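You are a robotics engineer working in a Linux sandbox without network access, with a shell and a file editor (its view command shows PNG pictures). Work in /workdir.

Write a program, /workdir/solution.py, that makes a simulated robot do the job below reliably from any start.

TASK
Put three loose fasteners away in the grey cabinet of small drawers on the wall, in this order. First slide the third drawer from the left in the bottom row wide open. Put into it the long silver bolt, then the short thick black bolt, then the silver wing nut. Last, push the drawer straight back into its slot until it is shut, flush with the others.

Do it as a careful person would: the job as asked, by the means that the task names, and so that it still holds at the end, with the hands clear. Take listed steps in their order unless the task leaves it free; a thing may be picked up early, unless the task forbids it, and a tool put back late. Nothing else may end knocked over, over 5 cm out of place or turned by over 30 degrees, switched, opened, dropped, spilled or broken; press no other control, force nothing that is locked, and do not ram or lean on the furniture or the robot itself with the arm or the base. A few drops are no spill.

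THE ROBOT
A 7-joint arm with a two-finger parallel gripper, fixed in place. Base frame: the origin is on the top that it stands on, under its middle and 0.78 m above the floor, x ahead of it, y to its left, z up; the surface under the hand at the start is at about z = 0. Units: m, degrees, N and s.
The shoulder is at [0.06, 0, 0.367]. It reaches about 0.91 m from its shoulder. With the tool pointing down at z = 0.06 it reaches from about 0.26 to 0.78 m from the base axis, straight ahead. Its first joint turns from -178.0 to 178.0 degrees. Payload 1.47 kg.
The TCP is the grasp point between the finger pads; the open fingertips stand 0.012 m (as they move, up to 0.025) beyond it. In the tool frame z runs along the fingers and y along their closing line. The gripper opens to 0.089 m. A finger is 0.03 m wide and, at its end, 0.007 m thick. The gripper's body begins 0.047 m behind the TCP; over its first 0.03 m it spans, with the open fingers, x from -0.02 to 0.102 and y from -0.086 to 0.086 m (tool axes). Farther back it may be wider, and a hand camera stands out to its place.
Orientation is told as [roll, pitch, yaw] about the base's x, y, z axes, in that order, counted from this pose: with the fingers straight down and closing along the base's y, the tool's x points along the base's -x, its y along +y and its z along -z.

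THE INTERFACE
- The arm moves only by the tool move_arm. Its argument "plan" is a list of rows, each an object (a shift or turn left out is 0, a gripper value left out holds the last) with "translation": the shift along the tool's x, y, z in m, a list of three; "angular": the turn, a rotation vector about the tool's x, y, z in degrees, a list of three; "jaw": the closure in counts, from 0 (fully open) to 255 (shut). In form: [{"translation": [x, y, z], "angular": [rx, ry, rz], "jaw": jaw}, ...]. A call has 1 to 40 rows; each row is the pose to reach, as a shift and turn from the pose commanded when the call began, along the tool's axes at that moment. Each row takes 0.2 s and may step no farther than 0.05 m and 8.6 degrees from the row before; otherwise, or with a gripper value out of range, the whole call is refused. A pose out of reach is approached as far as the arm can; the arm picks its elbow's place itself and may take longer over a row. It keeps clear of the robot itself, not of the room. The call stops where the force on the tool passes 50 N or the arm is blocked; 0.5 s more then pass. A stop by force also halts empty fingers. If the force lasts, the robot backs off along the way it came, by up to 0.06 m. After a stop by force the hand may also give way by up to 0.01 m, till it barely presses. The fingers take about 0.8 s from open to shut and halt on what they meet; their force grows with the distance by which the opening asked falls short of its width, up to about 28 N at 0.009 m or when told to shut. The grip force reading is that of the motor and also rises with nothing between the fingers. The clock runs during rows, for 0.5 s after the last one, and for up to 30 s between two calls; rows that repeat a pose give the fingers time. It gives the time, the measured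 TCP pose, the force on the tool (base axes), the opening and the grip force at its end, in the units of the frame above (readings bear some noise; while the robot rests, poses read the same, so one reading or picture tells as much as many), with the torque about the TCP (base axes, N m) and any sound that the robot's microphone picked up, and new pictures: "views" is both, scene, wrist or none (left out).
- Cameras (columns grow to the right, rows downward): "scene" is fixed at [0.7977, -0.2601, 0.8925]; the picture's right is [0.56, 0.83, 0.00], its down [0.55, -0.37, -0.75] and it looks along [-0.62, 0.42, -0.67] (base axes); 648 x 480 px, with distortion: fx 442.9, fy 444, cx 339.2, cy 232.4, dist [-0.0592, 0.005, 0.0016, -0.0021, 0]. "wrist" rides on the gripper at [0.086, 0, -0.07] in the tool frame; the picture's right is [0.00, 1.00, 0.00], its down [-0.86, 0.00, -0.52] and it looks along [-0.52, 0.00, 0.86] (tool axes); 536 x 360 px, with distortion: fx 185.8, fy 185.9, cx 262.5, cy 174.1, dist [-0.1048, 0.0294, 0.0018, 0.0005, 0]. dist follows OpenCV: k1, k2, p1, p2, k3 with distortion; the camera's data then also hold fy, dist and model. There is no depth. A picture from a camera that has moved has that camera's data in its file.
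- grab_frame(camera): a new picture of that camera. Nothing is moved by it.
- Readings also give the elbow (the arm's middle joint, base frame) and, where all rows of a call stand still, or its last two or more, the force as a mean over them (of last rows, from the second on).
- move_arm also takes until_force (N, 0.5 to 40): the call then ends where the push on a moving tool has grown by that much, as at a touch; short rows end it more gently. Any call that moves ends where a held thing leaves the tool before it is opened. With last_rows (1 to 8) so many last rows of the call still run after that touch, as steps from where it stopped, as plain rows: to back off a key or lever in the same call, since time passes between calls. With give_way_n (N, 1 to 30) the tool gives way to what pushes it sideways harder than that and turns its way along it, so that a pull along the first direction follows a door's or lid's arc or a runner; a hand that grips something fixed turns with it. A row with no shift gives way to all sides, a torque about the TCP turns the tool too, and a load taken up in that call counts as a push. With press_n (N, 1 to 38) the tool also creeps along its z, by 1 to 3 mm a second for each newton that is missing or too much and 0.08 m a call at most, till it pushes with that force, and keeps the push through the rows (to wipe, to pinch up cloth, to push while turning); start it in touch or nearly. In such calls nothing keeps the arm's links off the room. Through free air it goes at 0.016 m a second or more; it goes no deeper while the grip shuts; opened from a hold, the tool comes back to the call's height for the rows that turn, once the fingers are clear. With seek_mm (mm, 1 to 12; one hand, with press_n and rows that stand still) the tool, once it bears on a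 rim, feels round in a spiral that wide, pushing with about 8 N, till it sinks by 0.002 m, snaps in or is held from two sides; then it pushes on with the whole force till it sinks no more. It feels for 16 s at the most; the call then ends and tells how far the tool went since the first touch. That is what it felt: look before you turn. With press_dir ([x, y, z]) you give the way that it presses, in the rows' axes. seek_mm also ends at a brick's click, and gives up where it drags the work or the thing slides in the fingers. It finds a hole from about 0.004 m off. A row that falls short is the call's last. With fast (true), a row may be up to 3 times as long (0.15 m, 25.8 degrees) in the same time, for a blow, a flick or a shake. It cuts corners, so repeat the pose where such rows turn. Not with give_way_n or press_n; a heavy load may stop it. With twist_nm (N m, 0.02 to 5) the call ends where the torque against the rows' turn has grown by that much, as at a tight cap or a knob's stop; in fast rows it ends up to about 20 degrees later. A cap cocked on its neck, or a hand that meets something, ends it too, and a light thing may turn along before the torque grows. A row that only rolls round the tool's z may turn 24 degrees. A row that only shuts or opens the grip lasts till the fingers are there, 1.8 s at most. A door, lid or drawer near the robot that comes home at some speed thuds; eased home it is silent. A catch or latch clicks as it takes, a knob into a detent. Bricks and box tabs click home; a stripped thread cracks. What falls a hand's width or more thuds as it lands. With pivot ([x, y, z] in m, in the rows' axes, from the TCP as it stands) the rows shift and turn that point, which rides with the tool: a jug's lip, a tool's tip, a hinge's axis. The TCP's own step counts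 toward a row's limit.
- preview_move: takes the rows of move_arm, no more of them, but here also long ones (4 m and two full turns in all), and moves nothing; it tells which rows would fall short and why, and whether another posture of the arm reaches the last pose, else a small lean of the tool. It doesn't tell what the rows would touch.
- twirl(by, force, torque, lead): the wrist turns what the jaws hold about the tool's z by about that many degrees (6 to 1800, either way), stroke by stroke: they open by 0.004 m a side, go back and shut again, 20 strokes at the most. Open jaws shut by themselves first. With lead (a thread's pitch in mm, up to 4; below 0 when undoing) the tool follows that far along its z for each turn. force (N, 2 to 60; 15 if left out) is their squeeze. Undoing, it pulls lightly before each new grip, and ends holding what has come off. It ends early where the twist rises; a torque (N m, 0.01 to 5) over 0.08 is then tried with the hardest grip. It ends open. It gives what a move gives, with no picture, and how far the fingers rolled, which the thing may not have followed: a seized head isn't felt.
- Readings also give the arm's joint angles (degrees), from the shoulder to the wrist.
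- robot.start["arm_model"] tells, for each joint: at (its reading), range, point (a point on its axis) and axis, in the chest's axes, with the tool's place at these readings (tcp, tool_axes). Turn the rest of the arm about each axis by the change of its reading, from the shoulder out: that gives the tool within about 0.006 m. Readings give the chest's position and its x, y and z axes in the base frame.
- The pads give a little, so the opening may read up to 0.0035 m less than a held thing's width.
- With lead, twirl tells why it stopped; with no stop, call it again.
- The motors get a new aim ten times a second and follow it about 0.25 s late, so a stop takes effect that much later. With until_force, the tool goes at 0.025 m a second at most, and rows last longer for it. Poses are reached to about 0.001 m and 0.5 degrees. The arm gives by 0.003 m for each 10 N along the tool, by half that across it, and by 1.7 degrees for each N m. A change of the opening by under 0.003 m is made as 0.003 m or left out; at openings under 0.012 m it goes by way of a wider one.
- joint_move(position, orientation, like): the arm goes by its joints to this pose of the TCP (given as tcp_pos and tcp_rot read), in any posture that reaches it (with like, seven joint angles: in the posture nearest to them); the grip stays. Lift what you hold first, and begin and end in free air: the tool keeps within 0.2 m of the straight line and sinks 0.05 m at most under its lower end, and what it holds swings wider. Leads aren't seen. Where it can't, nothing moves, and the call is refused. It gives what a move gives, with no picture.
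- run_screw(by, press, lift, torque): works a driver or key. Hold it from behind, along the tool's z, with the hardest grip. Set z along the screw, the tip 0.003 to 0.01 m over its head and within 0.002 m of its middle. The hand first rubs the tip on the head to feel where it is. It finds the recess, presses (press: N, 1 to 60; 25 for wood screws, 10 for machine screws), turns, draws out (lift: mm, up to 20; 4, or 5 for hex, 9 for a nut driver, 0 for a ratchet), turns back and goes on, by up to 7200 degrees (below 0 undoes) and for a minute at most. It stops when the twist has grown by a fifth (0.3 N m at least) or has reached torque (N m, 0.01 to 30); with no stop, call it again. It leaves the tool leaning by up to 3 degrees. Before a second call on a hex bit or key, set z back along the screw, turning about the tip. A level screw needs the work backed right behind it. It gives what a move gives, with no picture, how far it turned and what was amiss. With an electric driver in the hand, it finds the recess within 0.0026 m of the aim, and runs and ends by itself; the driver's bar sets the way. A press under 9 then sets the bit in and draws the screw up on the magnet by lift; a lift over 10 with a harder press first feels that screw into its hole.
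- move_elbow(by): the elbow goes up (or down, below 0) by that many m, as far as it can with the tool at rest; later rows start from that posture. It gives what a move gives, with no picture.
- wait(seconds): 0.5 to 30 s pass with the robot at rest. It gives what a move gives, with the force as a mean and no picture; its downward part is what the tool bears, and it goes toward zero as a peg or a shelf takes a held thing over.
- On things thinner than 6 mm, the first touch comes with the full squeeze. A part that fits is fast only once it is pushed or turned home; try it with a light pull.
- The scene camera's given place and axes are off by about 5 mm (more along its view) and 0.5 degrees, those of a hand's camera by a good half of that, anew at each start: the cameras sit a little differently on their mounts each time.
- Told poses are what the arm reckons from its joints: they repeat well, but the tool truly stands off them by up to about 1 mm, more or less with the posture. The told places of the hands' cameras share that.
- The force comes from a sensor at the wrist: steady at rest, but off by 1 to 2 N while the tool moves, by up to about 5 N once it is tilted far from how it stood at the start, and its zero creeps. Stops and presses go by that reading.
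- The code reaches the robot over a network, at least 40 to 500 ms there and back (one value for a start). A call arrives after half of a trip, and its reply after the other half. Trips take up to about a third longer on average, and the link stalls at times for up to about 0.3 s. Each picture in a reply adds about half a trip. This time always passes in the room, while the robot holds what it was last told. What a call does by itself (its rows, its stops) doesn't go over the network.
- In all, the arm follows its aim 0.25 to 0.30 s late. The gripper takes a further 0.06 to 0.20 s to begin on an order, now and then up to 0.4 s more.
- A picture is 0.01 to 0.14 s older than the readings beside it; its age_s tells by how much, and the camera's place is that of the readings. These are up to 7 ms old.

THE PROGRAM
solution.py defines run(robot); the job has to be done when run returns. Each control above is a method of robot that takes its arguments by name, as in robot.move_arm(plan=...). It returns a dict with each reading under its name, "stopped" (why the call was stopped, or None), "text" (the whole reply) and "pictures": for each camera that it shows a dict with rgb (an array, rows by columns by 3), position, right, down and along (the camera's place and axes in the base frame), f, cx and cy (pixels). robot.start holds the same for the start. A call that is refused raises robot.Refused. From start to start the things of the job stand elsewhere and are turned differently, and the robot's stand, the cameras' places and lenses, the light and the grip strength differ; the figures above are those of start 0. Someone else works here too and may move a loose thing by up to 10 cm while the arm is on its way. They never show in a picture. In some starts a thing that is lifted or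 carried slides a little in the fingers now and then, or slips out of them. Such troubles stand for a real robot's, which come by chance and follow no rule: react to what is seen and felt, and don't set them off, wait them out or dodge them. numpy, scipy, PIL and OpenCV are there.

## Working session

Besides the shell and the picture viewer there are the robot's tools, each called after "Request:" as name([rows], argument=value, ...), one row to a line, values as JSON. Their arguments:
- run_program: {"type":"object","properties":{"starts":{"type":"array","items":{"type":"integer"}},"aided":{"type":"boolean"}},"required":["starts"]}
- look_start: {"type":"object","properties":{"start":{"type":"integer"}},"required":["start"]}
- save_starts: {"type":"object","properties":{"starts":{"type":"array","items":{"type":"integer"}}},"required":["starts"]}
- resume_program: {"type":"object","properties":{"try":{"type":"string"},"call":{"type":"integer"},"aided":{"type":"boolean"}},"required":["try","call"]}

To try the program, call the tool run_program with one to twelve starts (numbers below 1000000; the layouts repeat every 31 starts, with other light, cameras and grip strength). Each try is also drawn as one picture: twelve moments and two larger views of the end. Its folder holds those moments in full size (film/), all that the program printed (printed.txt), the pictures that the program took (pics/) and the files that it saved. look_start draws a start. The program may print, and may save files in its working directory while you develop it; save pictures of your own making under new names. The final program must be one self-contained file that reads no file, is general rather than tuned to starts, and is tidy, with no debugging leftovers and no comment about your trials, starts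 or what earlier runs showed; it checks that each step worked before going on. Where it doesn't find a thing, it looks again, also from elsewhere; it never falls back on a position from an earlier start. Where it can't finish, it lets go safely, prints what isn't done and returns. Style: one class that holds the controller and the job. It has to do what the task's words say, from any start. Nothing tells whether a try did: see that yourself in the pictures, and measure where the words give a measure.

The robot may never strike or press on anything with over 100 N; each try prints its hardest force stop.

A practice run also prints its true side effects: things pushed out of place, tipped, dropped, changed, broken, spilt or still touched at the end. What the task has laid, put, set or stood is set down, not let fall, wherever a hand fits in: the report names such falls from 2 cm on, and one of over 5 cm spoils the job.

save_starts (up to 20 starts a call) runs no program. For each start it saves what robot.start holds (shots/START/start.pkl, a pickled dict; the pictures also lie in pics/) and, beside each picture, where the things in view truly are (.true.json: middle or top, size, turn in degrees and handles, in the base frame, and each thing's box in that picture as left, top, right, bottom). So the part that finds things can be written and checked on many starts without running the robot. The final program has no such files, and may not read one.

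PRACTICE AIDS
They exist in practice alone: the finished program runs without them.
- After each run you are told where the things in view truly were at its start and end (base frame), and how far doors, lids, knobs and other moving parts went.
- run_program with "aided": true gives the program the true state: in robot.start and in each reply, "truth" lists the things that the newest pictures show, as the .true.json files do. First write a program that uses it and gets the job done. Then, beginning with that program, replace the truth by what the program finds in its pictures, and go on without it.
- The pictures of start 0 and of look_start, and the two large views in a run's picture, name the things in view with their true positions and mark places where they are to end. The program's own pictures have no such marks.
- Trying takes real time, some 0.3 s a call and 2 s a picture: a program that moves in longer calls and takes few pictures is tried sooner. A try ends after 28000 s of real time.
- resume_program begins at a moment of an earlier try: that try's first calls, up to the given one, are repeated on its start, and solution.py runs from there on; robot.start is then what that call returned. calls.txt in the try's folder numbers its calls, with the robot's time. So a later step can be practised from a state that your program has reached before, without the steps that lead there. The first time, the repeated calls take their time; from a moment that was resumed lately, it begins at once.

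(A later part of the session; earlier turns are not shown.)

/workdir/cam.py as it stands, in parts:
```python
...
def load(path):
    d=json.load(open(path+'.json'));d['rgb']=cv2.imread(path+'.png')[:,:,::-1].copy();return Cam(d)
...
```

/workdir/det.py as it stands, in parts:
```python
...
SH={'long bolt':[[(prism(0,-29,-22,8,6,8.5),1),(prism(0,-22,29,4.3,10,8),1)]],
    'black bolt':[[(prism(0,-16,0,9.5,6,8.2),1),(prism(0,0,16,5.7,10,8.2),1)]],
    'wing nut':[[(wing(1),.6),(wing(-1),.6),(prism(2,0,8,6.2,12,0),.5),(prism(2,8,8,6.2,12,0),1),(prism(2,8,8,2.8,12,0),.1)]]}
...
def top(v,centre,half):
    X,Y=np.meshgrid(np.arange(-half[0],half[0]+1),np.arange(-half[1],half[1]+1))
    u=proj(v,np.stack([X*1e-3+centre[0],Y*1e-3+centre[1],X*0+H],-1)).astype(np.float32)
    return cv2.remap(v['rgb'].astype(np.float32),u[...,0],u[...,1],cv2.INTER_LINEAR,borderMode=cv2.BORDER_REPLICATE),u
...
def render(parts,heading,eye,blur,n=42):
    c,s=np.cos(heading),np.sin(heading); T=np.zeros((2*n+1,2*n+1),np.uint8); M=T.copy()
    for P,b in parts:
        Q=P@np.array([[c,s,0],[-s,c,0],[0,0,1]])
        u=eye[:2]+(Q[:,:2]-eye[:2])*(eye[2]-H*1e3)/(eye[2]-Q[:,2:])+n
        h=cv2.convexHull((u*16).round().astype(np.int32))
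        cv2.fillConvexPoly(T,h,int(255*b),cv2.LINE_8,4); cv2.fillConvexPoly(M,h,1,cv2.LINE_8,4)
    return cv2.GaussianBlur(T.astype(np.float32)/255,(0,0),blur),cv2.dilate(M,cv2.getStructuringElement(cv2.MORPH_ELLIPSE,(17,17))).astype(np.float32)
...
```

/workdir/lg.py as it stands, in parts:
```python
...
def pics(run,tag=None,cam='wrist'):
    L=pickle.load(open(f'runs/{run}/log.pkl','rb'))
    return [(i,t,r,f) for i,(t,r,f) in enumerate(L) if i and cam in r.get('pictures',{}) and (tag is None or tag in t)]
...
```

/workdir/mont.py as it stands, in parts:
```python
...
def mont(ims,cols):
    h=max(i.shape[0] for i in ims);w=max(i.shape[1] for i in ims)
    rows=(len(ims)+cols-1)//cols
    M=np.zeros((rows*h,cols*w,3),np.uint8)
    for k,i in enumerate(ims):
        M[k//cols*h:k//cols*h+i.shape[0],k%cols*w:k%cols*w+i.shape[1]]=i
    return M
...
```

```bash
cd /workdir && cat dev.py mk.sh det.py ds.py lg.py cam.py; ls runs
```

```text
import pickle, time, traceback
LOG = []
def say(*a): LOG.append(' '.join(str(x) for x in a))
class Tap:
    def __init__(s, robot):
        s.r = robot; s.start = robot.start; s.Refused = robot.Refused; s.log = [('start', robot.start, None)]; s.job = None; s.n = 0
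        s.truth = {t['name']: t for t in robot.start.get('truth', [])}
    def __getattr__(s, name):
        def call(**k):
            st = [f.name for f in traceback.extract_stack()[:-1]]
            tag = '>'.join([n for n in st[st.index('run') + 2:] if n not in ('move', 'shift', 'look', 'swing', 'put_away', 'run', '<module>')][-2:])
            s.n += 1
            try: rep = getattr(s.r, name)(**k)
            except s.Refused as e:
                say(s.n, tag, name, 'REFUSED', e); raise
            j = s.job
            s.log.append((tag, rep, (j.origin.copy(), j.axes.copy())))
            for t in rep.get('truth', []): s.truth[t['name']] = t
            if 'tcp_pos' in rep:
                ex = [l for l in rep['text'].split('\n') if (':' not in l or l.startswith('sound')) and not l.startswith('stopped')]
                say('%3d %-24s %s t%.0f' % (s.n, tag, name[0], rep['time_s']), (j.axes.T @ (rep['tcp_pos'] - j.origin) * 1000).round(1), 'F', (j.axes.T @ rep['contact_force']).round(1), 'w%.1f' % (rep['width'] * 1000), np.round(rep['joint angles']).astype(int), 'g%.0f' % rep['gripper_force'], (rep['stopped'] or '').split(';')[0].replace('the force on the tool changed by as much as was asked', 'TOUCH'), ' '.join(ex))
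            return rep
        return call
class Dev(Job):
    def err(s, yaw, place):
        d = [t for n, t in s.robot.truth.items() if n.startswith('bottom third') and 'axis' in t]
        if not d: return ''
        d = d[0]; Y = -np.array(d['axis']); C = np.c_[np.cross(Y, [0, 0, 1]), Y, [0, 0, 1]]
        o = np.array(d['handles'][0]) - np.array(d['axis']) * d['now'] + Y * .013; o[2] = 0
        A = C.T @ s.axes @ s.turn([0, 0, 1], yaw)
        return 'err %s yaw %.2f' % ((C.T @ (s.origin + s.axes @ place - o) * 1000).round(1)[:2], np.degrees(np.arctan2(A[1, 0], A[0, 0])))
    def match_grid(s, *a, **k):
        r = super().match_grid(*a, **k); say('    GRID %.2f' % r[0], s.err(*r[1:])); return r
    def set_frame(s, yaw, place):
        super().set_frame(yaw, place); say('    FRAME', s.err(0, np.zeros(3)))
    def true_pose(s, name):
        t = s.robot.truth.get({'long bolt': 'bolt'}.get(name, name))
        if t is None: return None
        p = s.axes.T @ (t['centre'] - s.origin); p[2] = 0
        return p, np.radians(t['yaw']) - np.arctan2(s.axes[1, 0], s.axes[0, 0])
    if AID:
        def carry(s):
            s.look(); return super().carry()
        def set_down(s, name):
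            r = super().set_down(name); s.look(); say('    IN', name, [(n, (s.axes.T @ (t['centre'] - s.origin) * 1000).round(), round(t['yaw'] - np.degrees(np.arctan2(s.axes[1, 0], s.axes[0, 0]))), t['tilt']) for n, t in s.robot.truth.items() if n in ('bolt', 'black bolt', 'wing nut')]); return r
        def search_bench(s, name):
            s.swing(np.array([.08, -.52, .24]), s.downward(-np.pi / 2)); s.look()
            return s.true_pose(name)
        def look_closely(s, name, found):
            s.look(); return s.true_pose(name)
def run(robot):
    np.set_printoptions(suppress=True, linewidth=200)
    tap = Tap(robot); job = Dev(tap); tap.job = job
    try: job.run()
    finally:
        pickle.dump(tap.log, open('log.pkl', 'wb')); open('dev.txt', 'w').write('\n'.join(LOG) + '\n')
#!/bin/sh
(cat core.py; echo "AID=$1"; cat dev.py) > solution.py; python3 -c "import solution"
import numpy as np,cv2,pickle,time
from ds import proj
def prism(axis,lo,hi,r,n,mid):
    a=np.arange(n)*2*np.pi/n
    if axis==0: return np.array([[x,r*np.cos(t),mid+r*np.sin(t)] for x in (lo,hi) for t in a])
    return np.array([[r*np.cos(t),r*np.sin(t),z] for z in (lo,hi) for t in a])
def wing(s): return np.array([[s*x,y,z] for x,z in((5,2),(5,8),(12,18),(17,19),(19,15),(17,10)) for y in(-1.1,1.1)])
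SH={'long bolt':[[(prism(0,-29,-22,8,6,8.5),1),(prism(0,-22,29,4.3,10,8),1)]],
    'black bolt':[[(prism(0,-16,0,9.5,6,8.2),1),(prism(0,0,16,5.7,10,8.2),1)]],
    'wing nut':[[(wing(1),.6),(wing(-1),.6),(prism(2,0,8,6.2,12,0),.5),(prism(2,8,8,6.2,12,0),1),(prism(2,8,8,2.8,12,0),.1)]]}
H=.008
def top(v,centre,half):
    X,Y=np.meshgrid(np.arange(-half[0],half[0]+1),np.arange(-half[1],half[1]+1))
    u=proj(v,np.stack([X*1e-3+centre[0],Y*1e-3+centre[1],X*0+H],-1)).astype(np.float32)
    return cv2.remap(v['rgb'].astype(np.float32),u[...,0],u[...,1],cv2.INTER_LINEAR,borderMode=cv2.BORDER_REPLICATE),u
def feat(im,name):
    return (.75*im[...,0]-im[...,1]) if name=='black bolt' else np.sqrt(im[...,0]+10)*10
def render(parts,heading,eye,blur,n=42):
    c,s=np.cos(heading),np.sin(heading); T=np.zeros((2*n+1,2*n+1),np.uint8); M=T.copy()
    for P,b in parts:
        Q=P@np.array([[c,s,0],[-s,c,0],[0,0,1]])
        u=eye[:2]+(Q[:,:2]-eye[:2])*(eye[2]-H*1e3)/(eye[2]-Q[:,2:])+n
        h=cv2.convexHull((u*16).round().astype(np.int32))
        cv2.fillConvexPoly(T,h,int(255*b),cv2.LINE_8,4); cv2.fillConvexPoly(M,h,1,cv2.LINE_8,4)
    return cv2.GaussianBlur(T.astype(np.float32)/255,(0,0),blur),cv2.dilate(M,cv2.getStructuringElement(cv2.MORPH_ELLIPSE,(17,17))).astype(np.float32)
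def fit(v,name,p):
    eye=(v['place']-[p[0],p[1],0])*1e3; blur=np.linalg.norm(eye)/186*.8
    im,_=top(v,p,(64,64)); f=feat(im,name); best=(-1,)
    for k,parts in enumerate(SH[name]):
      hs=np.radians(np.arange(0,360 if name!='wing nut' else 180,10)); 
      for it in range(2):
        for h in hs:
            T,M=render(parts,h,eye,blur)
            r=np.nan_to_num(cv2.matchTemplate(f,T,cv2.TM_CCOEFF_NORMED,mask=M),posinf=0)
            i,j=np.unravel_index(r.argmax(),r.shape)
            if r[i,j]>best[0]:
                w=im[i:i+85,j:j+85]
                best=(r[i,j],np.array([p[0]+(j-22)*1e-3,p[1]+(i-22)*1e-3,0]),h,k,w[T>.6*T.max()].mean(0),np.median(w[(M>0)&(T<.05)],0))
        hs=best[2]+np.radians([-6,-3,3,6])
    return best
def cands(v,name,centre,half,n=12):
    im,u=top(v,centre,half); f=feat(im,name)
    g=cv2.GaussianBlur(f,(0,0),3 if name!='wing nut' else 2)
    r=cv2.morphologyEx(g,cv2.MORPH_TOPHAT,cv2.getStructuringElement(cv2.MORPH_RECT,(33,33)))
    r[(u[...,0]<4)|(u[...,0]>531)|(u[...,1]<4)|(u[...,1]>290)]=0
    r=cv2.GaussianBlur(r,(0,0),3)
    i,j=np.nonzero((r==cv2.dilate(r,np.ones((25,25))))&(r>3))
    o=np.argsort(-r[i,j])[:n]
    return [(np.array([centre[0]+(j[k]-half[0])*1e-3,centre[1]+(i[k]-half[1])*1e-3]),r[i[k],j[k]]) for k in o]
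if __name__=='__main__':
    np.set_printoptions(suppress=True,linewidth=200,precision=0)
    D=pickle.load(open('ds.pkl','rb')); seen=set()
    for name in SH:
      for d in D:
        if name not in d['truth'] or d['truth'][name][0][2]>.05: continue
        p,h=d['truth'][name][:2]; v=d['view']
        if d['tag']=='close' and np.linalg.norm(p[:2]+0-v['place'][:2]-v['axes'][2][:2]*.17)>.03: continue
        key=(d['run'],d['tag'],name)
        if key in seen: continue
        seen.add(key)
        t=time.time(); b=fit(v,name,p); e=(b[1]-p)*1e3; r=v['axes'][0]; 
        dh=np.degrees(np.angle(np.exp(1j*(b[2]-h)*(2 if name=='wing nut' else 1))))/(2 if name=='wing nut' else 1)
        print(name,d['tag'],d['run'][4:],'%.2f'%b[0],'side %.1f along %.1f dh %.0f'%(e[:2]@r[:2],e[:2]@[-r[1],r[0]],dh),b[4],b[5],'%.2fs'%(time.time()-t))
from lg import *
import sys
NAMES={'bolt':'long bolt','black bolt':'black bolt','wing nut':'wing nut'}
def view(p,o,C):
    lens=np.array([[p['f'],0,p['cx']],[0,p['fy'],p['cy']],[0,0,1]])
    return dict(rgb=np.asarray(p['rgb'],np.float32),lens=lens,axes=np.array([p['right'],p['down'],p['along']])@C,dist=np.array(p['dist'],float),place=C.T@(p['position']-o))
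def build():
    D=[]
    for run in sorted(glob.glob('runs/0*')):
        if int(run[5:8])<8: continue
        try: L=pickle.load(open(run+'/log.pkl','rb'))
        except Exception: continue
        w=0.08
        for i,(t,r,f) in enumerate(L):
            w=r.get('width',w)
            if i and 'wrist' in r.get('pictures',{}) and ('search_b' in t or 'look_cl' in t or 'pick' in t) and 'truth' in r:
                o,C=f; v=view(r['pictures']['wrist'],o,C); v['opening']=w
                T={NAMES[x['name']]:(C.T@(x['centre']-o),np.radians(x['yaw'])-np.arctan2(C[1,0],C[0,0]),x['tilt']) for x in r['truth'] if x['name'] in NAMES}
                v['rgb']=v['rgb'].astype(np.uint8)
                D.append(dict(run=run[5:],i=i,tag='survey' if v['place'][2]>.26 else 'close',view=v,truth=T,frame=f))
    pickle.dump(D,open('ds.pkl','wb')); return D
def proj(v,P):
    q=(P-v['place'])@v['axes'].T; z=np.maximum(q[...,2:],1e-3); x=q[...,:2]/z; r=(x*x).sum(-1,keepdims=True); k=v['dist']
    return x*(1+r*(k[0]+r*k[1]))*np.diag(v['lens'])[:2]+v['lens'][:2,2]
if __name__=='__main__':
    from mont import mont
    D=build(); print(len(D))
    for tag in ('survey','close'):
        ims=[]
        for n in NAMES.values():
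            seen=set();row=[]
            for d in D:
                if d['tag']==tag and n in d['truth'] and d['truth'][n][0][2]<.05 and d['run'] not in seen:
                    p=d['truth'][n][0]
                    if tag=='close' and np.linalg.norm(p[:2]-d['view']['place'][:2])>.11: continue
                    seen.add(d['run'])
                    X,Y=np.meshgrid(np.arange(-.045,.045,.0005),np.arange(.045,-.045,-.0005))
                    u=proj(d['view'],np.stack([X+p[0],Y+p[1],X*0+.008],-1)).astype(np.float32)
                    a=cv2.remap(d['view']['rgb'],u[...,0],u[...,1],cv2.INTER_CUBIC)[:,:,::-1]
                    row.append(np.clip(a*1.5,0,255).astype(np.uint8))
            ims+=(row+[row[0]*0]*10)[:10]
        cv2.imwrite(f'v/{tag}.png',mont(ims,10))
    cv2.imwrite('v/a.png',np.vstack([cv2.imread('v/survey.png'),cv2.imread('v/close.png')]))
import pickle,cv2,numpy as np,glob
def pics(run,tag=None,cam='wrist'):
    L=pickle.load(open(f'runs/{run}/log.pkl','rb'))
    return [(i,t,r,f) for i,(t,r,f) in enumerate(L) if i and cam in r.get('pictures',{}) and (tag is None or tag in t)]
def im(r,cam='wrist',txt=''):
    a=r['pictures'][cam]['rgb'][:,:,::-1].copy(); cv2.putText(a,txt,(5,15),0,.5,(0,255,255),1); return a
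import numpy as np,cv2,json,pickle
class Cam:
    def __init__(s,d):
        s.rgb=np.asarray(d['rgb']); s.o=np.array(d['position'],float)
        M=np.array([d['right'],d['down'],d['along']],float); U,_,V=np.linalg.svd(M); s.M=U@V
        s.f=np.array([d['f'],d.get('fy',d['f'])]); s.c=np.array([d['cx'],d['cy']]); s.k=np.array(d.get('dist',[0]*5),float)
    def proj(s,P):
        v=(np.asarray(P)-s.o)@s.M.T; z=np.maximum(v[...,2],1e-3); x=v[...,0]/z;y=v[...,1]/z
        r=x*x+y*y;k1,k2,p1,p2,k3=s.k;g=1+r*(k1+r*(k2+r*k3))
        u=np.stack([x*g+2*p1*x*y+p2*(r+2*x*x),y*g+p1*(r+2*y*y)+2*p2*x*y],-1)*s.f+s.c
        u[(v[...,2]<0.01)|(r>4)]=-1e4
        return u
    def warp(s,P,img=None):
        u=s.proj(P).astype(np.float32)
        return cv2.remap(s.rgb if img is None else img,u[...,0],u[...,1],cv2.INTER_CUBIC)
def load(path):
    d=json.load(open(path+'.json'));d['rgb']=cv2.imread(path+'.png')[:,:,::-1].copy();return Cam(d)
def truthframe(things):
    d=[t for t in things if t['name'].startswith('bottom third')][0]
    Y=-np.array(d['axis']);Y/=np.linalg.norm(Y);Z=np.array([0,0,1.]);C=np.c_[np.cross(Y,Z),Y,Z]
    o=np.array(d['handles'][0])-np.array(d['axis'])*d['now'];o[2]=0
    return o,C
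003_start24
004_start27
005_start27
006_start22
007_start22
008_start18
008_start22
009_start0
009_start1
009_start20
009_start24
009_start25
009_start3
009_start35
009_start6
010_start25
```

```bash
cd /workdir && cat > t13.py <<'E'
from det import *
from mont import mont
D=pickle.load(open('ds.pkl','rb'))
print(len(D))
seen=set(); ims=[]
for d in D:
    if d['tag']=='survey' and d['run'] not in seen:
        seen.add(d['run']); ims.append(d['view']['rgb'][:,:,::-1].copy())
cv2.imwrite('v/a.png',mont(ims[:9],3))
E
python3 t13.py; cat mont.py; python3 -c "
import json;t=json.load(open('shots/0/pics/000_scene.true.json')) if False else None
import glob;print(glob.glob('shots/0/*'),glob.glob('shots/0/pics/*'))"
```

```text
96
import pickle,sys,cv2,numpy as np
def mont(ims,cols):
    h=max(i.shape[0] for i in ims);w=max(i.shape[1] for i in ims)
    rows=(len(ims)+cols-1)//cols
    M=np.zeros((rows*h,cols*w,3),np.uint8)
    for k,i in enumerate(ims):
        M[k//cols*h:k//cols*h+i.shape[0],k%cols*w:k%cols*w+i.shape[1]]=i
    return M
if __name__=='__main__':
  for g in range(4):
    ims=[]
    for i in range(g*9,g*9+9):
        s=pickle.load(open(f'shots/{i}/start.pkl','rb'))
        im=s['pictures']['scene']['rgb'][:,:,::-1].copy()
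        cv2.putText(im,str(i),(5,25),0,0.8,(0,255,255),2)
        ims.append(im)
    cv2.imwrite(f'v/scene{g}.png',mont(ims,3))
    ims=[]
    for i in range(g*9,g*9+9):
        s=pickle.load(open(f'shots/{i}/start.pkl','rb'))
        im=s['pictures']['wrist']['rgb'][:,:,::-1].copy()
        cv2.putText(im,str(i),(5,25),0,0.8,(0,255,255),2)
        ims.append(im)
    cv2.imwrite(f'v/wrist{g}.png',mont(ims,3))
['shots/0/start.pkl', 'shots/0/pics'] ['shots/0/pics/000_wrist.true.json', 'shots/0/pics/000_scene.png', 'shots/0/pics/000_wrist.json', 'shots/0/pics/000_scene.json', 'shots/0/pics/000_scene.true.json', 'shots/0/pics/000_wrist.png']
```

View /workdir/v/a.png

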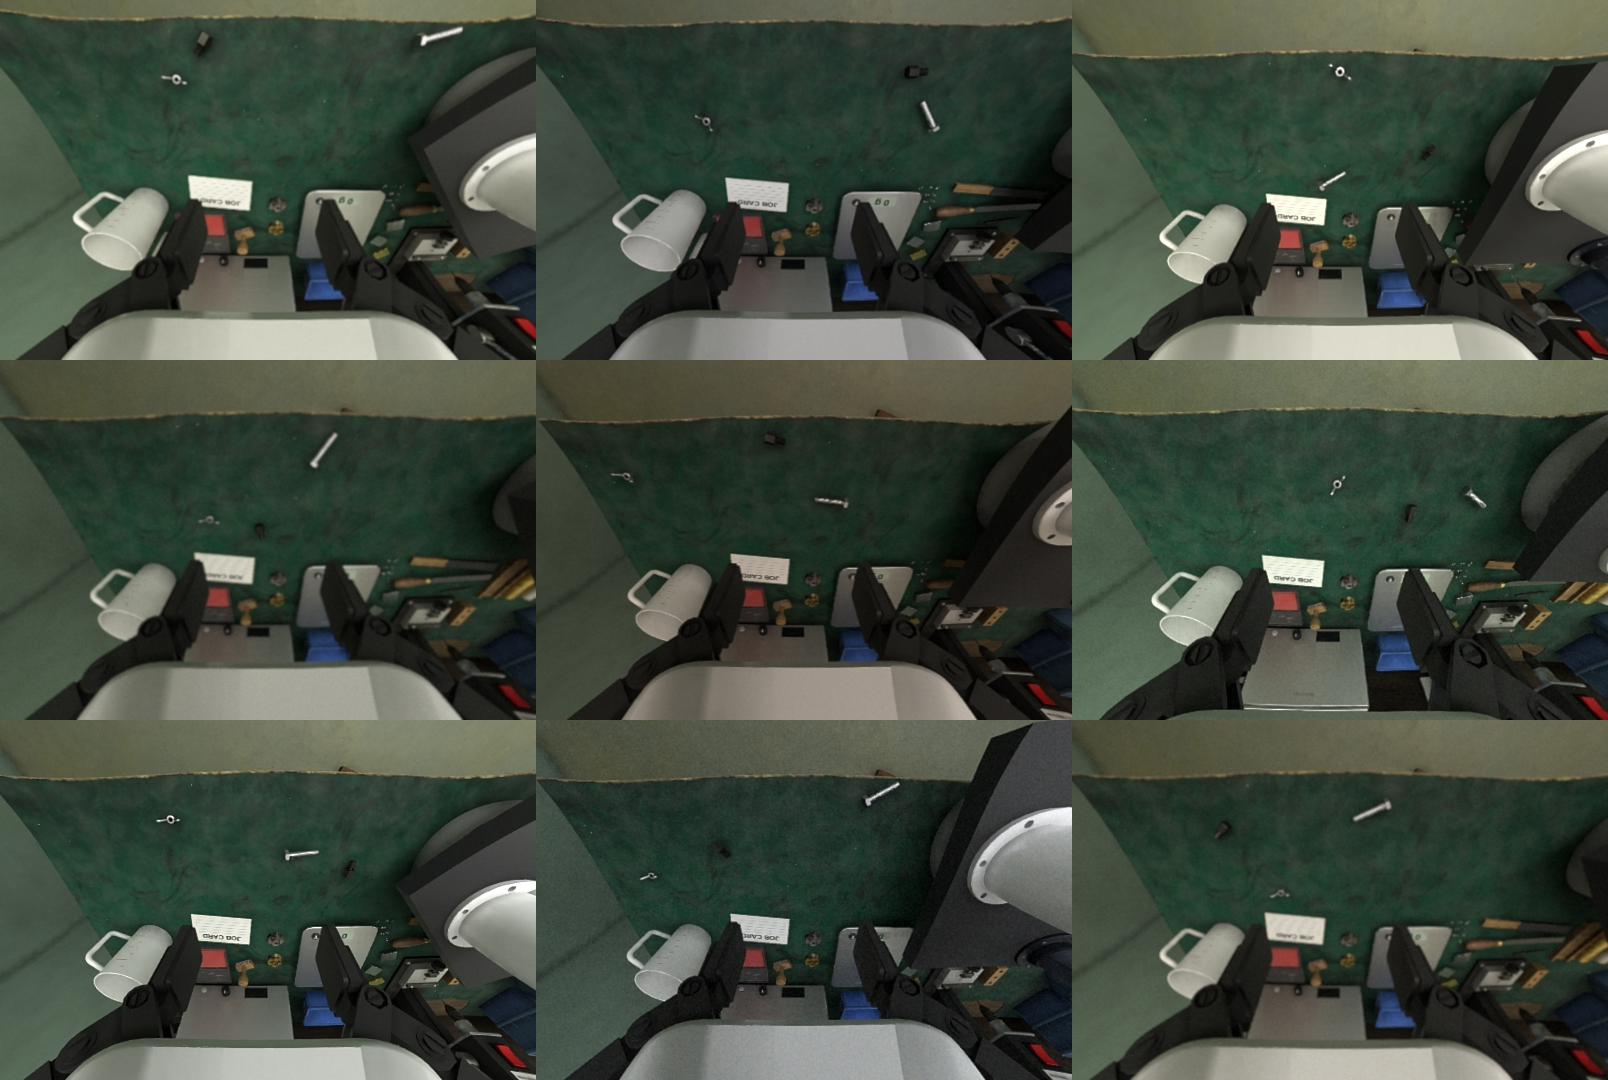

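```bash
cd /workdir && cat > det2.py <<'E'
import numpy as np,cv2,pickle,time
from ds import proj
from det import SH,render,top,H
def relief(im,name):
    if name=='black bolt': f=(.75*im[...,0]-im[...,1])/(np.median(im[...,1]))*100
    else: f=np.sqrt((np.minimum(im[...,0],im[...,2])+10)/np.median(im[...,1]))*50
    g=cv2.GaussianBlur(f,(0,0),2)
    bg=np.maximum(cv2.morphologyEx(g,cv2.MORPH_OPEN,np.ones((35,35))),cv2.morphologyEx(g,cv2.MORPH_OPEN,np.ones((1,81))))
    return f-bg
def fit(v,name,p):
    eye=(v['place']-[p[0],p[1],0])*1e3; blur=np.linalg.norm(eye)/186*.8
    im,_=top(v,p,(100,100)); f=relief(im,name)[36:-36,36:-36]; im=im[36:-36,36:-36]; best=(-1,)
    for k,parts in enumerate(SH[name]):
      hs=np.radians(np.arange(0,360 if name!='wing nut' else 180,10)); 
      for it in range(2):
        for h in hs:
            T,M=render(parts,h,eye,blur)
            r=np.nan_to_num(cv2.matchTemplate(f,T,cv2.TM_CCOEFF_NORMED,mask=M),posinf=0)
            i,j=np.unravel_index(r.argmax(),r.shape)
            if r[i,j]>best[0]:
                best=(r[i,j],i,j,h,T,M)
        hs=best[3]+np.radians([-6,-3,3,6])
    s,i,j,h,T,M=best; w=im[i:i+85,j:j+85]; ff=f[i:i+85,j:j+85]; fg=T>.6*T.max(); bg=(M>0)&(T<.05)
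    return dict(s=s,p=np.array([p[0]+(j-22)*1e-3,p[1]+(i-22)*1e-3,0]),h=h,fg=w[fg].mean(0),bg=np.median(w[bg],0),amp=ff[fg].mean()-ff[bg].mean(),green=(w[bg][:,1]>1.15*w[bg][:,0]).mean())
def cands(v,name,centre,half,n=8):
    im,u=top(v,centre,half); r=relief(im,name)
    r[(u[...,0]<4)|(u[...,0]>531)|(u[...,1]<4)|(u[...,1]>230)]=0
    r=cv2.GaussianBlur(r,(0,0),4)
    i,j=np.nonzero((r==cv2.dilate(r,np.ones((31,31))))&(r>3))
    o=np.argsort(-r[i,j])[:n]
    return [(np.array([centre[0]+(j[k]-half[0])*1e-3,centre[1]+(i[k]-half[1])*1e-3]),r[i[k],j[k]]) for k in o]
def work(d):
    cv2.setNumThreads(1); v=d['view']; out=[]
    for name in SH:
        for rank,(p,r) in enumerate(cands(v,name,(.1,-.46),(400,200),24)):
            b=fit(v,name,p); b.update(name=name,rank=rank,r=r,run=d['run'],i=d['i'],tag=d['tag'])
            b['is']=([n for n,t in d['truth'].items() if np.linalg.norm(t[0][:2]-b['p'][:2])<.02]+[''])[0]
            if b['is']==name:
                t=d['truth'][name]; k=2 if name=='wing nut' else 1
                b['e']=(b['p']-t[0])[:2]*1e3; b['dh']=np.degrees(np.angle(np.exp(1j*k*(b['h']-t[1]))))/k
            out.append(b)
    return out
if __name__=='__main__':
    import multiprocessing as mp,os
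    print(os.cpu_count())
    D=pickle.load(open('ds.pkl','rb'))
    seen=set();S=[]
    for d in D:
        key=(d['run'],d['tag'],tuple(np.round(d['view']['place'],2)),tuple(sorted((n,tuple(np.round(t[0],2))) for n,t in d['truth'].items() if t[0][2]<.05)))
        if key not in seen: seen.add(key); S.append(d)
    print(len(S))
    with mp.Pool() as P: R=P.map(work,S)
    pickle.dump((S,R),open('r2.pkl','wb'))
E
time python3 det2.py
```

```text
2
72
real	5m32.657s
user	10m53.334s
sys	0m2.798s
```

```bash
cd /workdir && cat > t14.py <<'E'
import pickle,numpy as np
from ds import proj
np.set_printoptions(suppress=True,linewidth=200,precision=0)
S,R=pickle.load(open('r2.pkl','rb'))
for name in ('long bolt','black bolt','wing nut'):
    T=[];F=[];miss=[]
    for d,out in zip(S,R):
        o=[b for b in out if b['name']==name]
        t=[b for b in o if b['is']==name]
        if t:
            b=max(t,key=lambda b:b['s']); 
            if d['tag']=='survey' or np.linalg.norm(b['p'][:2]-d['view']['place'][:2])<.12: T.append(b)
        elif name in d['truth'] and d['truth'][name][0][2]<.05 and d['tag']=='survey': miss.append((d['run'],d['i'],d['truth'][name][0]*1e3))
        F+=[b for b in o if b['is']!=name]
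    print('==',name,len(T),'miss',miss)
    for k in ('s','amp','green','rank','r'): print(k,np.round(np.percentile([b[k] for b in T],[0,10,50,90,100]),2).tolist())
    f=lambda b:print(' ',b['run'][4:],b['tag'],'%.2f amp %.0f gr %.2f rank %d'%(b['s'],b['amp'],b['green'],b['rank']),b['p'][:2]*1e3,b['fg'],b['bg'],b['is'],b.get('e',''),round(b.get('dh',0)))
    for b in sorted(T,key=lambda b:b['s'])[:5]: f(b)
    print(' worst pose')
    for b in sorted(T,key=lambda b:-np.linalg.norm(b['e'])-abs(b['dh'])/3)[:4]: f(b)
    print(' false'); seen=set();n=0
    for b in sorted(F,key=lambda b:-b['s']):
        key=b['is'] or tuple(np.round(b['p'][:2]/.04))
        if key in seen: continue
        seen.add(key); f(b); n+=1
        if n>=9: break
E
python3 t14.py
```

```text
== long bolt 38 miss []
s [0.71, 0.79, 0.85, 0.9, 0.94]
amp [21.64, 24.01, 27.98, 30.99, 33.6]
green [0.76, 0.81, 1.0, 1.0, 1.0]
rank [0.0, 0.0, 1.0, 3.0, 5.0]
r [20.79, 25.32, 27.86, 32.65, 145.91]
  start3 close 0.71 amp 25 gr 0.78 rank 0 [ -51. -607.] [ 99. 103. 100.] [30. 40. 35.] long bolt [-6. -4.] 2
  start18 survey 0.78 amp 24 gr 0.76 rank 1 [-171. -610.] [139. 143. 134.] [42. 58. 45.] long bolt [-6. -4.] 0
  start18 survey 0.78 amp 24 gr 0.76 rank 2 [-172. -609.] [143. 147. 138.] [45. 60. 47.] long bolt [-5. -4.] 3
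  start20 close 0.79 amp 22 gr 0.97 rank 3 [  42. -412.] [109. 107.  97.] [33. 51. 38.] long bolt [-4.  0.] 3
  start24 survey 0.80 amp 28 gr 1.00 rank 3 [-188. -494.] [107. 116. 106.] [29. 49. 37.] long bolt [-14.   4.] 1
 worst pose
  start24 survey 0.80 amp 27 gr 1.00 rank 2 [-179. -496.] [108. 118. 108.] [31. 55. 41.] long bolt [-15.   4.] -2
  start24 survey 0.80 amp 28 gr 1.00 rank 3 [-188. -494.] [107. 116. 106.] [29. 49. 37.] long bolt [-14.   4.] 1
  start6 close 0.83 amp 26 gr 1.00 rank 0 [ 240. -558.] [108. 119. 118.] [32. 55. 47.] long bolt [10.  3.] 2
  start6 close 0.84 amp 25 gr 1.00 rank 0 [ 185. -579.] [107. 118. 118.] [31. 51. 44.] long bolt [8. 2.] 2
 false
  start0 survey 0.92 amp 41 gr 0.54 rank 0 [ 104. -334.] [165. 166. 151.] [29. 50. 37.]   0
  start22 close 0.88 amp 33 gr 0.88 rank 1 [ 425. -265.] [143. 145. 138.] [31. 50. 39.]   0
  start1 survey 0.86 amp 20 gr 0.77 rank 1 [ 463. -294.] [144. 148. 134.] [59. 71. 57.]   0
  start20 survey 0.85 amp 10 gr 0.35 rank 12 [-266. -279.] [47. 37. 25.] [18. 19. 11.]   0
  start1 survey 0.85 amp 11 gr 0.40 rank 9 [ 201. -312.] [171. 172. 156.] [48. 60. 48.]   0
  start18 survey 0.84 amp 22 gr 0.83 rank 2 [ 478. -300.] [187. 191. 172.] [74. 89. 70.]   0
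  start22 survey 0.82 amp 9 gr 0.50 rank 18 [-284. -355.] [94. 77. 53.] [35. 50. 40.]   0
  start24 survey 0.81 amp 20 gr 0.86 rank 3 [ 504. -271.] [178. 187. 170.] [74. 90. 73.]   0
  start6 survey 0.80 amp 8 gr 0.55 rank 7 [  60. -318.] [67. 78. 74.] [42. 65. 58.]   0
== black bolt 45 miss []
s [0.81, 0.86, 0.92, 0.94, 0.96]
amp [16.58, 19.77, 25.67, 29.32, 31.68]
green [0.85, 0.95, 1.0, 1.0, 1.0]
rank [0.0, 0.0, 1.0, 2.6, 4.0]
r [22.75, 26.89, 33.6, 41.1, 43.61]
  start24 close 0.81 amp 28 gr 0.97 rank 0 [ -46. -469.] [29. 31. 26.] [34. 53. 40.] black bolt [7. 0.] 0
  start18 survey 0.85 amp 17 gr 0.91 rank 4 [ 161. -590.] [36. 40. 33.] [46. 63. 50.] black bolt [-3.  0.] 167
  start18 survey 0.85 amp 17 gr 0.91 rank 2 [ 161. -590.] [39. 43. 35.] [49. 66. 52.] black bolt [-3.  0.] 167
  start6 close 0.86 amp 26 gr 1.00 rank 0 [-106. -446.] [34. 42. 39.] [41. 68. 58.] black bolt [-2.  2.] 7
  start20 close 0.86 amp 19 gr 0.85 rank 2 [ 110. -587.] [26. 26. 21.] [38. 46. 37.] black bolt [-6.  6.] 3
 worst pose
  start18 survey 0.85 amp 17 gr 0.91 rank 4 [ 161. -590.] [36. 40. 33.] [46. 63. 50.] black bolt [-3.  0.] 167
  start18 survey 0.85 amp 17 gr 0.91 rank 2 [ 161. -590.] [39. 43. 35.] [49. 66. 52.] black bolt [-3.  0.] 167
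  start6 survey 0.92 amp 25 gr 1.00 rank 1 [ -97. -444.] [33. 42. 38.] [40. 66. 56.] black bolt [7. 4.] 7
  start6 survey 0.91 amp 25 gr 1.00 rank 1 [ -97. -444.] [29. 37. 33.] [36. 61. 51.] black bolt [7. 4.] 7
 false
  start0 survey 0.90 amp 15 gr 1.00 rank 3 [  35. -413.] [36. 53. 40.] [37. 63. 46.]   0
  start24 close 0.90 amp 33 gr 0.84 rank 0 [ -75. -395.] [30. 34. 29.] [34. 59. 44.]   0
  start24 close 0.89 amp 30 gr 0.79 rank 2 [-212. -360.] [20. 24. 19.] [31. 51. 38.]   0
  start25 close 0.88 amp 33 gr 0.79 rank 2 [-110. -393.] [32. 35. 31.] [27. 47. 35.]   0
  start18 survey 0.87 amp 16 gr 0.50 rank 21 [-268. -353.] [39. 31. 18.] [22. 26. 16.]   0
  start35 survey 0.87 amp 10 gr 1.00 rank 15 [ 238. -501.] [40. 57. 44.] [40. 63. 47.]   0
  start0 close 0.87 amp 20 gr 0.05 rank 1 [  43. -643.] [76. 57. 36.] [95. 90. 68.]   0
  start18 close 0.87 amp 16 gr 0.53 rank 0 [-249. -277.] [66. 53. 37.] [35. 49. 37.]   0
  start18 survey 0.86 amp 10 gr 1.00 rank 12 [ 236. -500.] [47. 66. 51.] [47. 74. 56.]   0
== wing nut 46 miss []
s [0.77, 0.8, 0.87, 0.91, 0.94]
amp [13.76, 16.21, 26.05, 33.31, 37.31]
green [0.99, 1.0, 1.0, 1.0, 1.0]
rank [0.0, 0.0, 5.0, 8.0, 14.0]
r [13.25, 15.21, 17.79, 22.45, 23.29]
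  start3 survey 0.77 amp 22 gr 1.00 rank 14 [ 359. -466.] [87. 93. 90.] [30. 52. 42.] wing nut [-5.  1.] 3
  start20 survey 0.78 amp 19 gr 1.00 rank 6 [ 375. -540.] [84. 84. 75.] [30. 42. 31.] wing nut [-8.  5.] 1
  start3 survey 0.80 amp 25 gr 1.00 rank 8 [ 360. -465.] [108. 115. 111.] [33. 57. 46.] wing nut [-4.  2.] 0
  start22 survey 0.80 amp 17 gr 1.00 rank 6 [ 234. -486.] [81. 86. 81.] [34. 51. 42.] wing nut [-1.  1.] 1
  start3 survey 0.80 amp 25 gr 1.00 rank 13 [ 360. -465.] [ 99. 105. 101.] [30. 52. 42.] wing nut [-4.  2.] 0
 worst pose
  start20 survey 0.78 amp 19 gr 1.00 rank 6 [ 375. -540.] [84. 84. 75.] [30. 42. 31.] wing nut [-8.  5.] 1
  start20 survey 0.81 amp 18 gr 1.00 rank 8 [ 376. -541.] [76. 76. 68.] [27. 39. 28.] wing nut [-7.  4.] 1
  start20 survey 0.80 amp 19 gr 1.00 rank 5 [ 376. -541.] [81. 81. 72.] [29. 41. 31.] wing nut [-7.  4.] 1
  start20 survey 0.81 amp 19 gr 1.00 rank 4 [ 376. -541.] [87. 87. 77.] [31. 44. 32.] wing nut [-7.  4.] 1
 false
  start35 survey 0.86 amp 27 gr 0.24 rank 3 [ 161. -364.] [187. 183. 170.] [50. 66. 50.]   0
  start1 survey 0.85 amp 10 gr 0.02 rank 11 [ -25. -321.] [111. 110.  99.] [94. 94. 86.]   0
  start1 survey 0.85 amp 11 gr 0.56 rank 8 [  59. -302.] [63. 66. 57.] [35. 44. 35.]   0
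  start22 survey 0.84 amp 2 gr 1.00 rank 4 [ 480. -321.] [58. 70. 60.] [52. 63. 53.]   0
  start6 survey 0.83 amp 25 gr 0.66 rank 2 [ 106. -351.] [143. 154. 153.] [42. 71. 60.]   0
  start0 survey 0.82 amp 1 gr 1.00 rank 6 [ 517. -285.] [82. 97. 78.] [80. 94. 76.]   0
  start35 survey 0.81 amp 9 gr 0.00 rank 6 [ -73. -313.] [142. 150. 130.] [117. 115. 103.]   0
  start20 survey 0.81 amp 12 gr 0.33 rank 11 [-251. -282.] [59. 44. 31.] [24. 27. 17.]   0
  start35 survey 0.81 amp 9 gr 0.47 rank 10 [  60. -296.] [70. 72. 62.] [45. 52. 42.]   0
```

```bash
cd /workdir && cat > t15.py <<'E'
import pickle,numpy as np,json,glob
np.set_printoptions(suppress=True,linewidth=200,precision=0)
S,R=pickle.load(open('r2.pkl','rb'))
for a in ('long bolt','wing nut'):
    x=[]
    for d,out in zip(S,R):
        t={n:max([b['s'] for b in out if b['name']==n and b['is']==a]+[0]) for n in ('long bolt','wing nut')}
        if t[a]>0.6: x.append((t['long bolt'],t['wing nut']))
    x=np.array(x); d=x[:,0]-x[:,1]; print(a,np.round(np.percentile(d,[0,10,50,90,100]),2).tolist())
lo,hi=np.array([-.135,-.135]),np.array([.14,.205])
L=[]
for s in range(31):
    T={}
    for k in (s,s+31):
      for f in glob.glob(f'shots/{k}/pics/*.true.json'):
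        j=json.load(open(f)); j=j if isinstance(j,list) else j['things']
        for t in j:
            if t['name'] in('bolt','black bolt','wing nut'): T.setdefault(t['name'],t)
    for n,t in T.items():
        p=np.array(t['centre'][:2]); L.append((np.linalg.norm(p-np.clip(p,lo,hi)),np.linalg.norm(p-[.06,0]),s,n,p*1e3,t['yaw']))
print(len(L))
for l in sorted(L,key=lambda l:l[0])[:12]: print('%.3f r %.3f'%l[:2],*l[2:])
for l in sorted(L,key=lambda l:-l[1])[:3]: print('%.3f r %.3f'%l[:2],*l[2:])
E
python3 t15.py; cat e5.py; grep -n "pick" runs/009_start25/dev.txt | cut -c1-260 | sed -n 7,16p
```

```text
long bolt [0.08, 0.13, 0.27, 0.85, 0.89]
wing nut [-0.94, -0.91, -0.84, -0.27, -0.19]
92
0.043 r 0.198 25 black bolt [ 172. -163.] -144.0
0.062 r 0.201 18 bolt [  21. -197.] 148.0
0.069 r 0.206 24 bolt [  33. -204.] 59.0
0.084 r 0.178 3 bolt [224. -70.] -152.0
0.091 r 0.172 0 black bolt [231.  14.] 52.0
0.124 r 0.279 7 bolt [ 230. -221.] -130.0
0.135 r 0.264 14 bolt [ 274. -155.] -15.0
0.136 r 0.292 25 bolt [ 218. -246.] 140.0
0.148 r 0.235 30 bolt [288. -58.] 111.0
0.149 r 0.305 29 bolt [ 192. -275.] 25.0
0.156 r 0.308 10 black bolt [ 262. -233.] -132.0
0.158 r 0.310 13 bolt [ 262. -235.] 131.0
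0.661 r 0.742 30 black bolt [801. -42.] 5.0
0.612 r 0.699 9 wing nut [752. -99.] -58.0
0.541 r 0.695 4 black bolt [ 512. -528.] -7.0

def run(robot):
    np.set_printoptions(suppress=True, linewidth=200)
    j=Job(robot)
    t=[t for t in robot.start['truth'] if t['name']=='black bolt'][0]
    p=np.array(t['centre']);p[2]=.027; h=np.radians(t['yaw'])
    out=(p-SHOULDER)*[1,1,0]; out/=np.linalg.norm(out)
    f=open('dev.txt','w')
    for dh in (0,45,90,135,180,225,315):
        way=h+np.radians(dh)
        if not j.swing(p+out*.08+[0,0,.1],j.downward(way)): print(dh,'no swing',file=f); continue
        for tilt in (0,8,16,24,32):
            rot=j.downward(way,j.reach_lean(p,tilt))
            rows=[]
            for pos in (p-.07*rot[:,2]+out*.02,p-.035*rot[:,2],p):
                rows.append({'translation':((pos-j.pos)@j.rot).tolist(),'angular':Rotation.from_matrix(j.rot.T@rot).as_rotvec(degrees=True).tolist(),'jaw':150})
            r=robot.preview_move(plan=rows)
            print(dh,tilt,'clear %.3f'%j.stand_clearance(p,rot),r['text'].replace('\n',' | ')[:420],file=f)
    print(r.keys(),r['stopped'])
34: 28 pick                     m t59 [   3.  -503.2  147.6] F [ 0.1 -0.1 -0.3] w9.6 [-47 -13 -12 166  -6  28 166] g27  
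43: 38 pick>search_bench        j t81 [  80.1 -520.7  239.8] F [0.  0.  0.4] w14.4 [-57 -13  -1 146   0  47  78] g0  
44: 40 pick                     j t83 [ -81.2 -476.3  116.7] F [-0.1 -0.6  0.5] w14.4 [-56 -15   1 174   1  33  88] g0  
45: 42 pick                     m t85 [ -77.7 -476.7   62.2] F [ 0.4 -0.1  0.4] w37.2 [-55   3   0 177  -2   4  90] g0  
46: 43 pick                     m t86 [ -77.9 -477.1   62.1] F [ 0.1 -0.5  0.2] w37.2 [-55   3  -1 177  -2   4  90] g0  
47: 44 pick                     m t88 [ -81.2 -476.2  146.6] F [ 0.  -0.3  0.2] w37.2 [-55 -28  -1 176   0  40  89] g0  
48: 45 pick>search_bench        j t90 [  80.4 -519.9  239.6] F [-0.2 -0.2  0.2] w37.2 [-57 -13  -1 146   0  47  78] g0  
49: 47 pick                     j t91 [ -80.5 -476.3  116.7] F [ 0.1 -0.4  0. ] w37.2 [-56 -15   1 173   0  34  88] g0  
50: 49 pick                     m t95 [ -77.9 -476.6   62. ] F [ 0.  -0.3  0.1] w37.2 [ 46  36 -74 169  85  36  33] g0  
51: 50 pick                     m t96 [ -78.4 -477.    62. ] F [-0.1 -0.4  0.2] w37.2 [ 46  36 -74 170  86  36  32] g0  
```

```bash
cd /workdir && cut -c1-150 runs/010_start25/dev.txt; cat runs/010_start25/printed.txt | cut -c1-300
```

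```text
0 0 clear 0.004 would fall short: row 2, 3 (row 2: the arm would meet the robot's body; short by 0.024 m and 0.0 degrees; no clear posture reaches the
0 8 clear 0.009 would fall short: row 2, 3 (row 2: the arm would meet the robot's body; short by 0.012 m and 0.0 degrees; no clear posture reaches the
0 16 clear 0.016 would fall short: row 3 (row 3: the arm would meet the robot's body; short by 0.035 m and 0.0 degrees; no clear posture reaches the l
0 24 clear 0.023 would fall short: row 3 (row 3: the arm would meet the robot's body; short by 0.006 m and 0.0 degrees; no clear posture reaches the l
0 32 clear 0.031 every row is in reach
45 0 clear 0.000 every row is in reach
45 8 clear 0.000 every row is in reach
45 16 clear 0.003 every row is in reach
45 24 clear 0.010 every row is in reach
45 32 clear 0.018 every row is in reach
90 0 clear 0.010 every row is in reach
90 8 clear 0.017 every row is in reach
90 16 clear 0.026 every row is in reach
90 24 clear 0.037 every row is in reach
90 32 clear 0.048 every row is in reach
135 0 clear 0.010 every row is in reach
135 8 clear 0.015 every row is in reach
135 16 clear 0.019 every row is in reach
135 24 clear 0.024 every row is in reach
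135 32 clear 0.030 every row is in reach
180 0 clear 0.004 would fall short: row 2, 3 (row 2: the arm would meet the robot's body; short by 0.024 m and 0.0 degrees; no clear posture reaches t
180 8 clear 0.009 would fall short: row 2, 3 (row 2: the arm would meet the robot's body; short by 0.011 m and 0.0 degrees; no clear posture reaches t
180 16 clear 0.016 would fall short: row 3 (row 3: the arm would meet the robot's body; short by 0.033 m and 0.0 degrees; no clear posture reaches the
180 24 clear 0.023 would fall short: row 3 (row 3: the arm would meet the robot's body; short by 0.006 m and 0.0 degrees; no clear posture reaches the
180 32 clear 0.031 every row is in reach
225 0 clear 0.000 would fall short: row 3 (row 3: the arm would meet the robot's body; short by 0.029 m and 0.0 degrees; no clear posture reaches the 
225 8 clear 0.000 every row is in reach
225 16 clear 0.003 every row is in reach
225 24 clear 0.010 every row is in reach
225 32 clear 0.018 every row is in reach
315 0 clear 0.000 every row is in reach
315 8 clear 0.001 every row is in reach
315 16 clear 0.013 every row is in reach
315 24 clear 0.024 every row is in reach
315 32 clear 0.030 every row is in reach
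dict_keys(['stopped', 'text', 'every row is in reach', 'truth', 'pictures']) None
```

```bash
cd /workdir && cat > t16.py <<'E'
from lg import *
from mont import mont
ims=[]
for run in ('009_start0','009_start20','009_start24'):
    for i,t,r,f in pics(run,'set_down')[:3]:
        ims.append(cv2.resize(im(r,txt=run)[60:300,130:400],None,fx=1.5,fy=1.5,interpolation=cv2.INTER_CUBIC))
cv2.imwrite('v/a.png',mont(ims,3))
E
python3 t16.py
```

```text
(no output)
```

View /workdir/v/a.png

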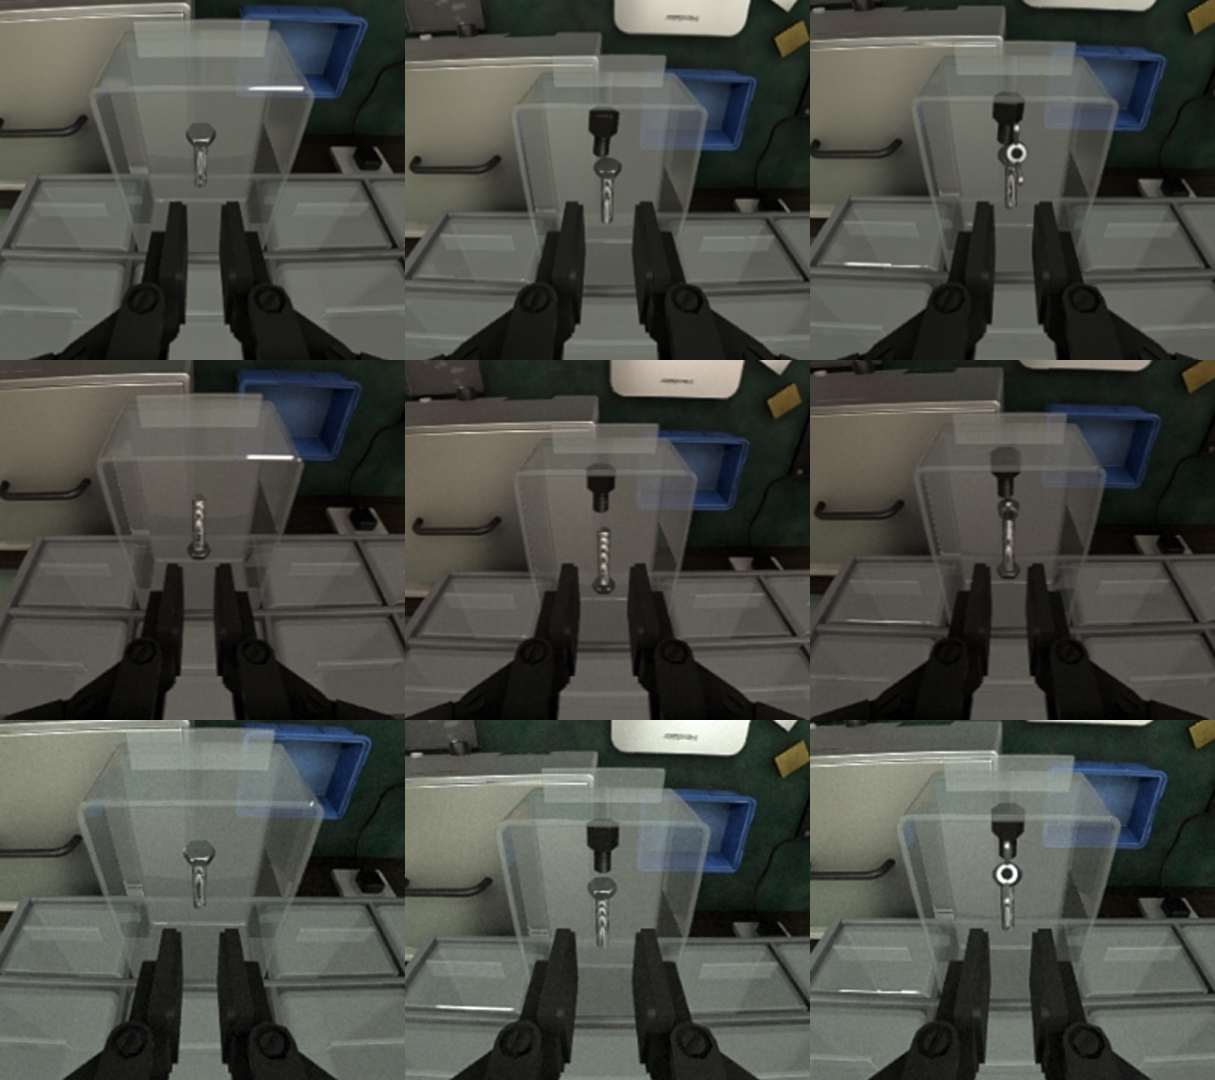

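```bash
cd /workdir && cat > t17.py <<'E'
from lg import *
from mont import mont
ims=[]
for run in ('009_start0','009_start20','009_start24','009_start35'):
    for i,t,r,f in pics(run,'face_drawer')[:1]:
        ims.append(im(r,txt=run))
cv2.imwrite('v/a.png',mont(ims,2))
E
python3 t17.py; for r in runs/008* runs/009*; do echo $r $(grep GRID $r/dev.txt | tr -s ' ' | tr '\n' ';'); done; python3 - <<'E'
import pickle,numpy as np
P=np.array([pickle.load(open(f'/workdir/shots/{i}/start.pkl','rb'))['tcp_pos'] for i in range(31)])
print(np.percentile(P[:,2],[0,25,50,75,100]),np.percentile(np.hypot(P[:,0]-.06,P[:,1]),[0,25,50,75,100]),np.percentile(np.degrees(np.arctan2(P[:,1],P[:,0]-.06)),[0,25,50,75,100]))
E
```

```text
runs/008_start18
runs/008_start22
runs/009_start0 GRID 0.39 err [ -1.2 -11.2] yaw 0.00; GRID 0.44 err [-1.2 0.9] yaw 0.00; GRID 0.38 err [ -1.2 -11.2] yaw 0.00; GRID 0.37 err [ 3.5 -0.3] yaw 0.00; GRID 0.36 err [1.5 2.8] yaw 1.00;
runs/009_start1 GRID 0.13 err [ 12.4 -13.2] yaw -0.00; GRID 0.27 err [-3.9 -1. ] yaw -0.00; GRID 0.17 err [ 12.4 -13.2] yaw -0.00; GRID 0.35 err [ 0.4 10.1] yaw 2.00; GRID 0.34 err [-1.4 7.2] yaw 1.75;
runs/009_start20 GRID 0.05 err [ -695.3 -1387.1] yaw 123.00; GRID 0.05 err [ 145.8 -1139.9] yaw 171.00; GRID 0.06 err [ -700.4 -1390.4] yaw 123.00; GRID 0.50 err [5.4 5.4] yaw 0.00; GRID 0.06 err [ -695.3 -1387.1] yaw 123.00; GRID 0.28 err [-2.1 4.3] yaw 0.00; GRID 0.33 err [0.1 1.4] yaw 0.25;
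runs/009_start24 GRID 0.30 err [ 17.2 -13.4] yaw 0.00; GRID 0.39 err [-3. 4.8] yaw 0.00; GRID 0.30 err [ 17.2 -13.4] yaw 0.00; GRID 0.04 err [1.6 3.8] yaw 2.00; GRID 0.21 err [-2.6 9.7] yaw 2.00; GRID 0.27 err [-3.5 6.8] yaw 0.00;
runs/009_start25 GRID 0.07 err [-2.8 12.9] yaw -0.00; GRID 0.09 err [ 261.9 -1050.8] yaw 177.00; GRID 0.32 err [-94.8 4.8] yaw 3.00; GRID 0.24 err [-5.1 -4.1] yaw -1.00; GRID 0.27 err [-3. -2.4] yaw 0.50; GRID 0.27 err [-2.4 2.5] yaw 0.50; GRID 0.27 err [-2.2 -2. ] yaw 0.75;
runs/009_start3 GRID 0.28 err [ 32.7 -18.8] yaw 0.00; GRID 0.47 err [4.4 5.4] yaw 0.00; GRID 0.45 err [ 32.7 -18.8] yaw 0.00; GRID 0.24 err [0.9 4.3] yaw 0.00; GRID 0.24 err [3.1 5.9] yaw 0.00;
runs/009_start35 GRID 0.06 err [108.3 15.6] yaw 3.00; GRID 0.42 err [-3.9 -7.1] yaw -0.00; GRID 0.16 err [12.4 11.2] yaw -0.00; GRID 0.37 err [-7.3 3.9] yaw -0.00; GRID 0.36 err [-7.2 5.5] yaw -0.00;
runs/009_start6 GRID 0.18 err [ 27.6 -25.3] yaw 0.00; GRID 0.12 err [ 7.3 -7.1] yaw 0.00; GRID 0.17 err [ 27.6 -25.3] yaw 0.00; GRID 0.25 err [ 3.8 -2.2] yaw 0.00; GRID 0.29 err [ 3. -2.1] yaw 0.75;
[0.4798  0.52265 0.5608  0.5884  0.6091 ] [0.26054153 0.31457472 0.353333   0.38689145 0.48474746] [-99.44961147 -42.9163334   -6.23576604  25.30347459 114.61416301]grep: runs/008_start18/dev.txt: No such file or directory
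grep: runs/008_start22/dev.txt: No such file or directory
```

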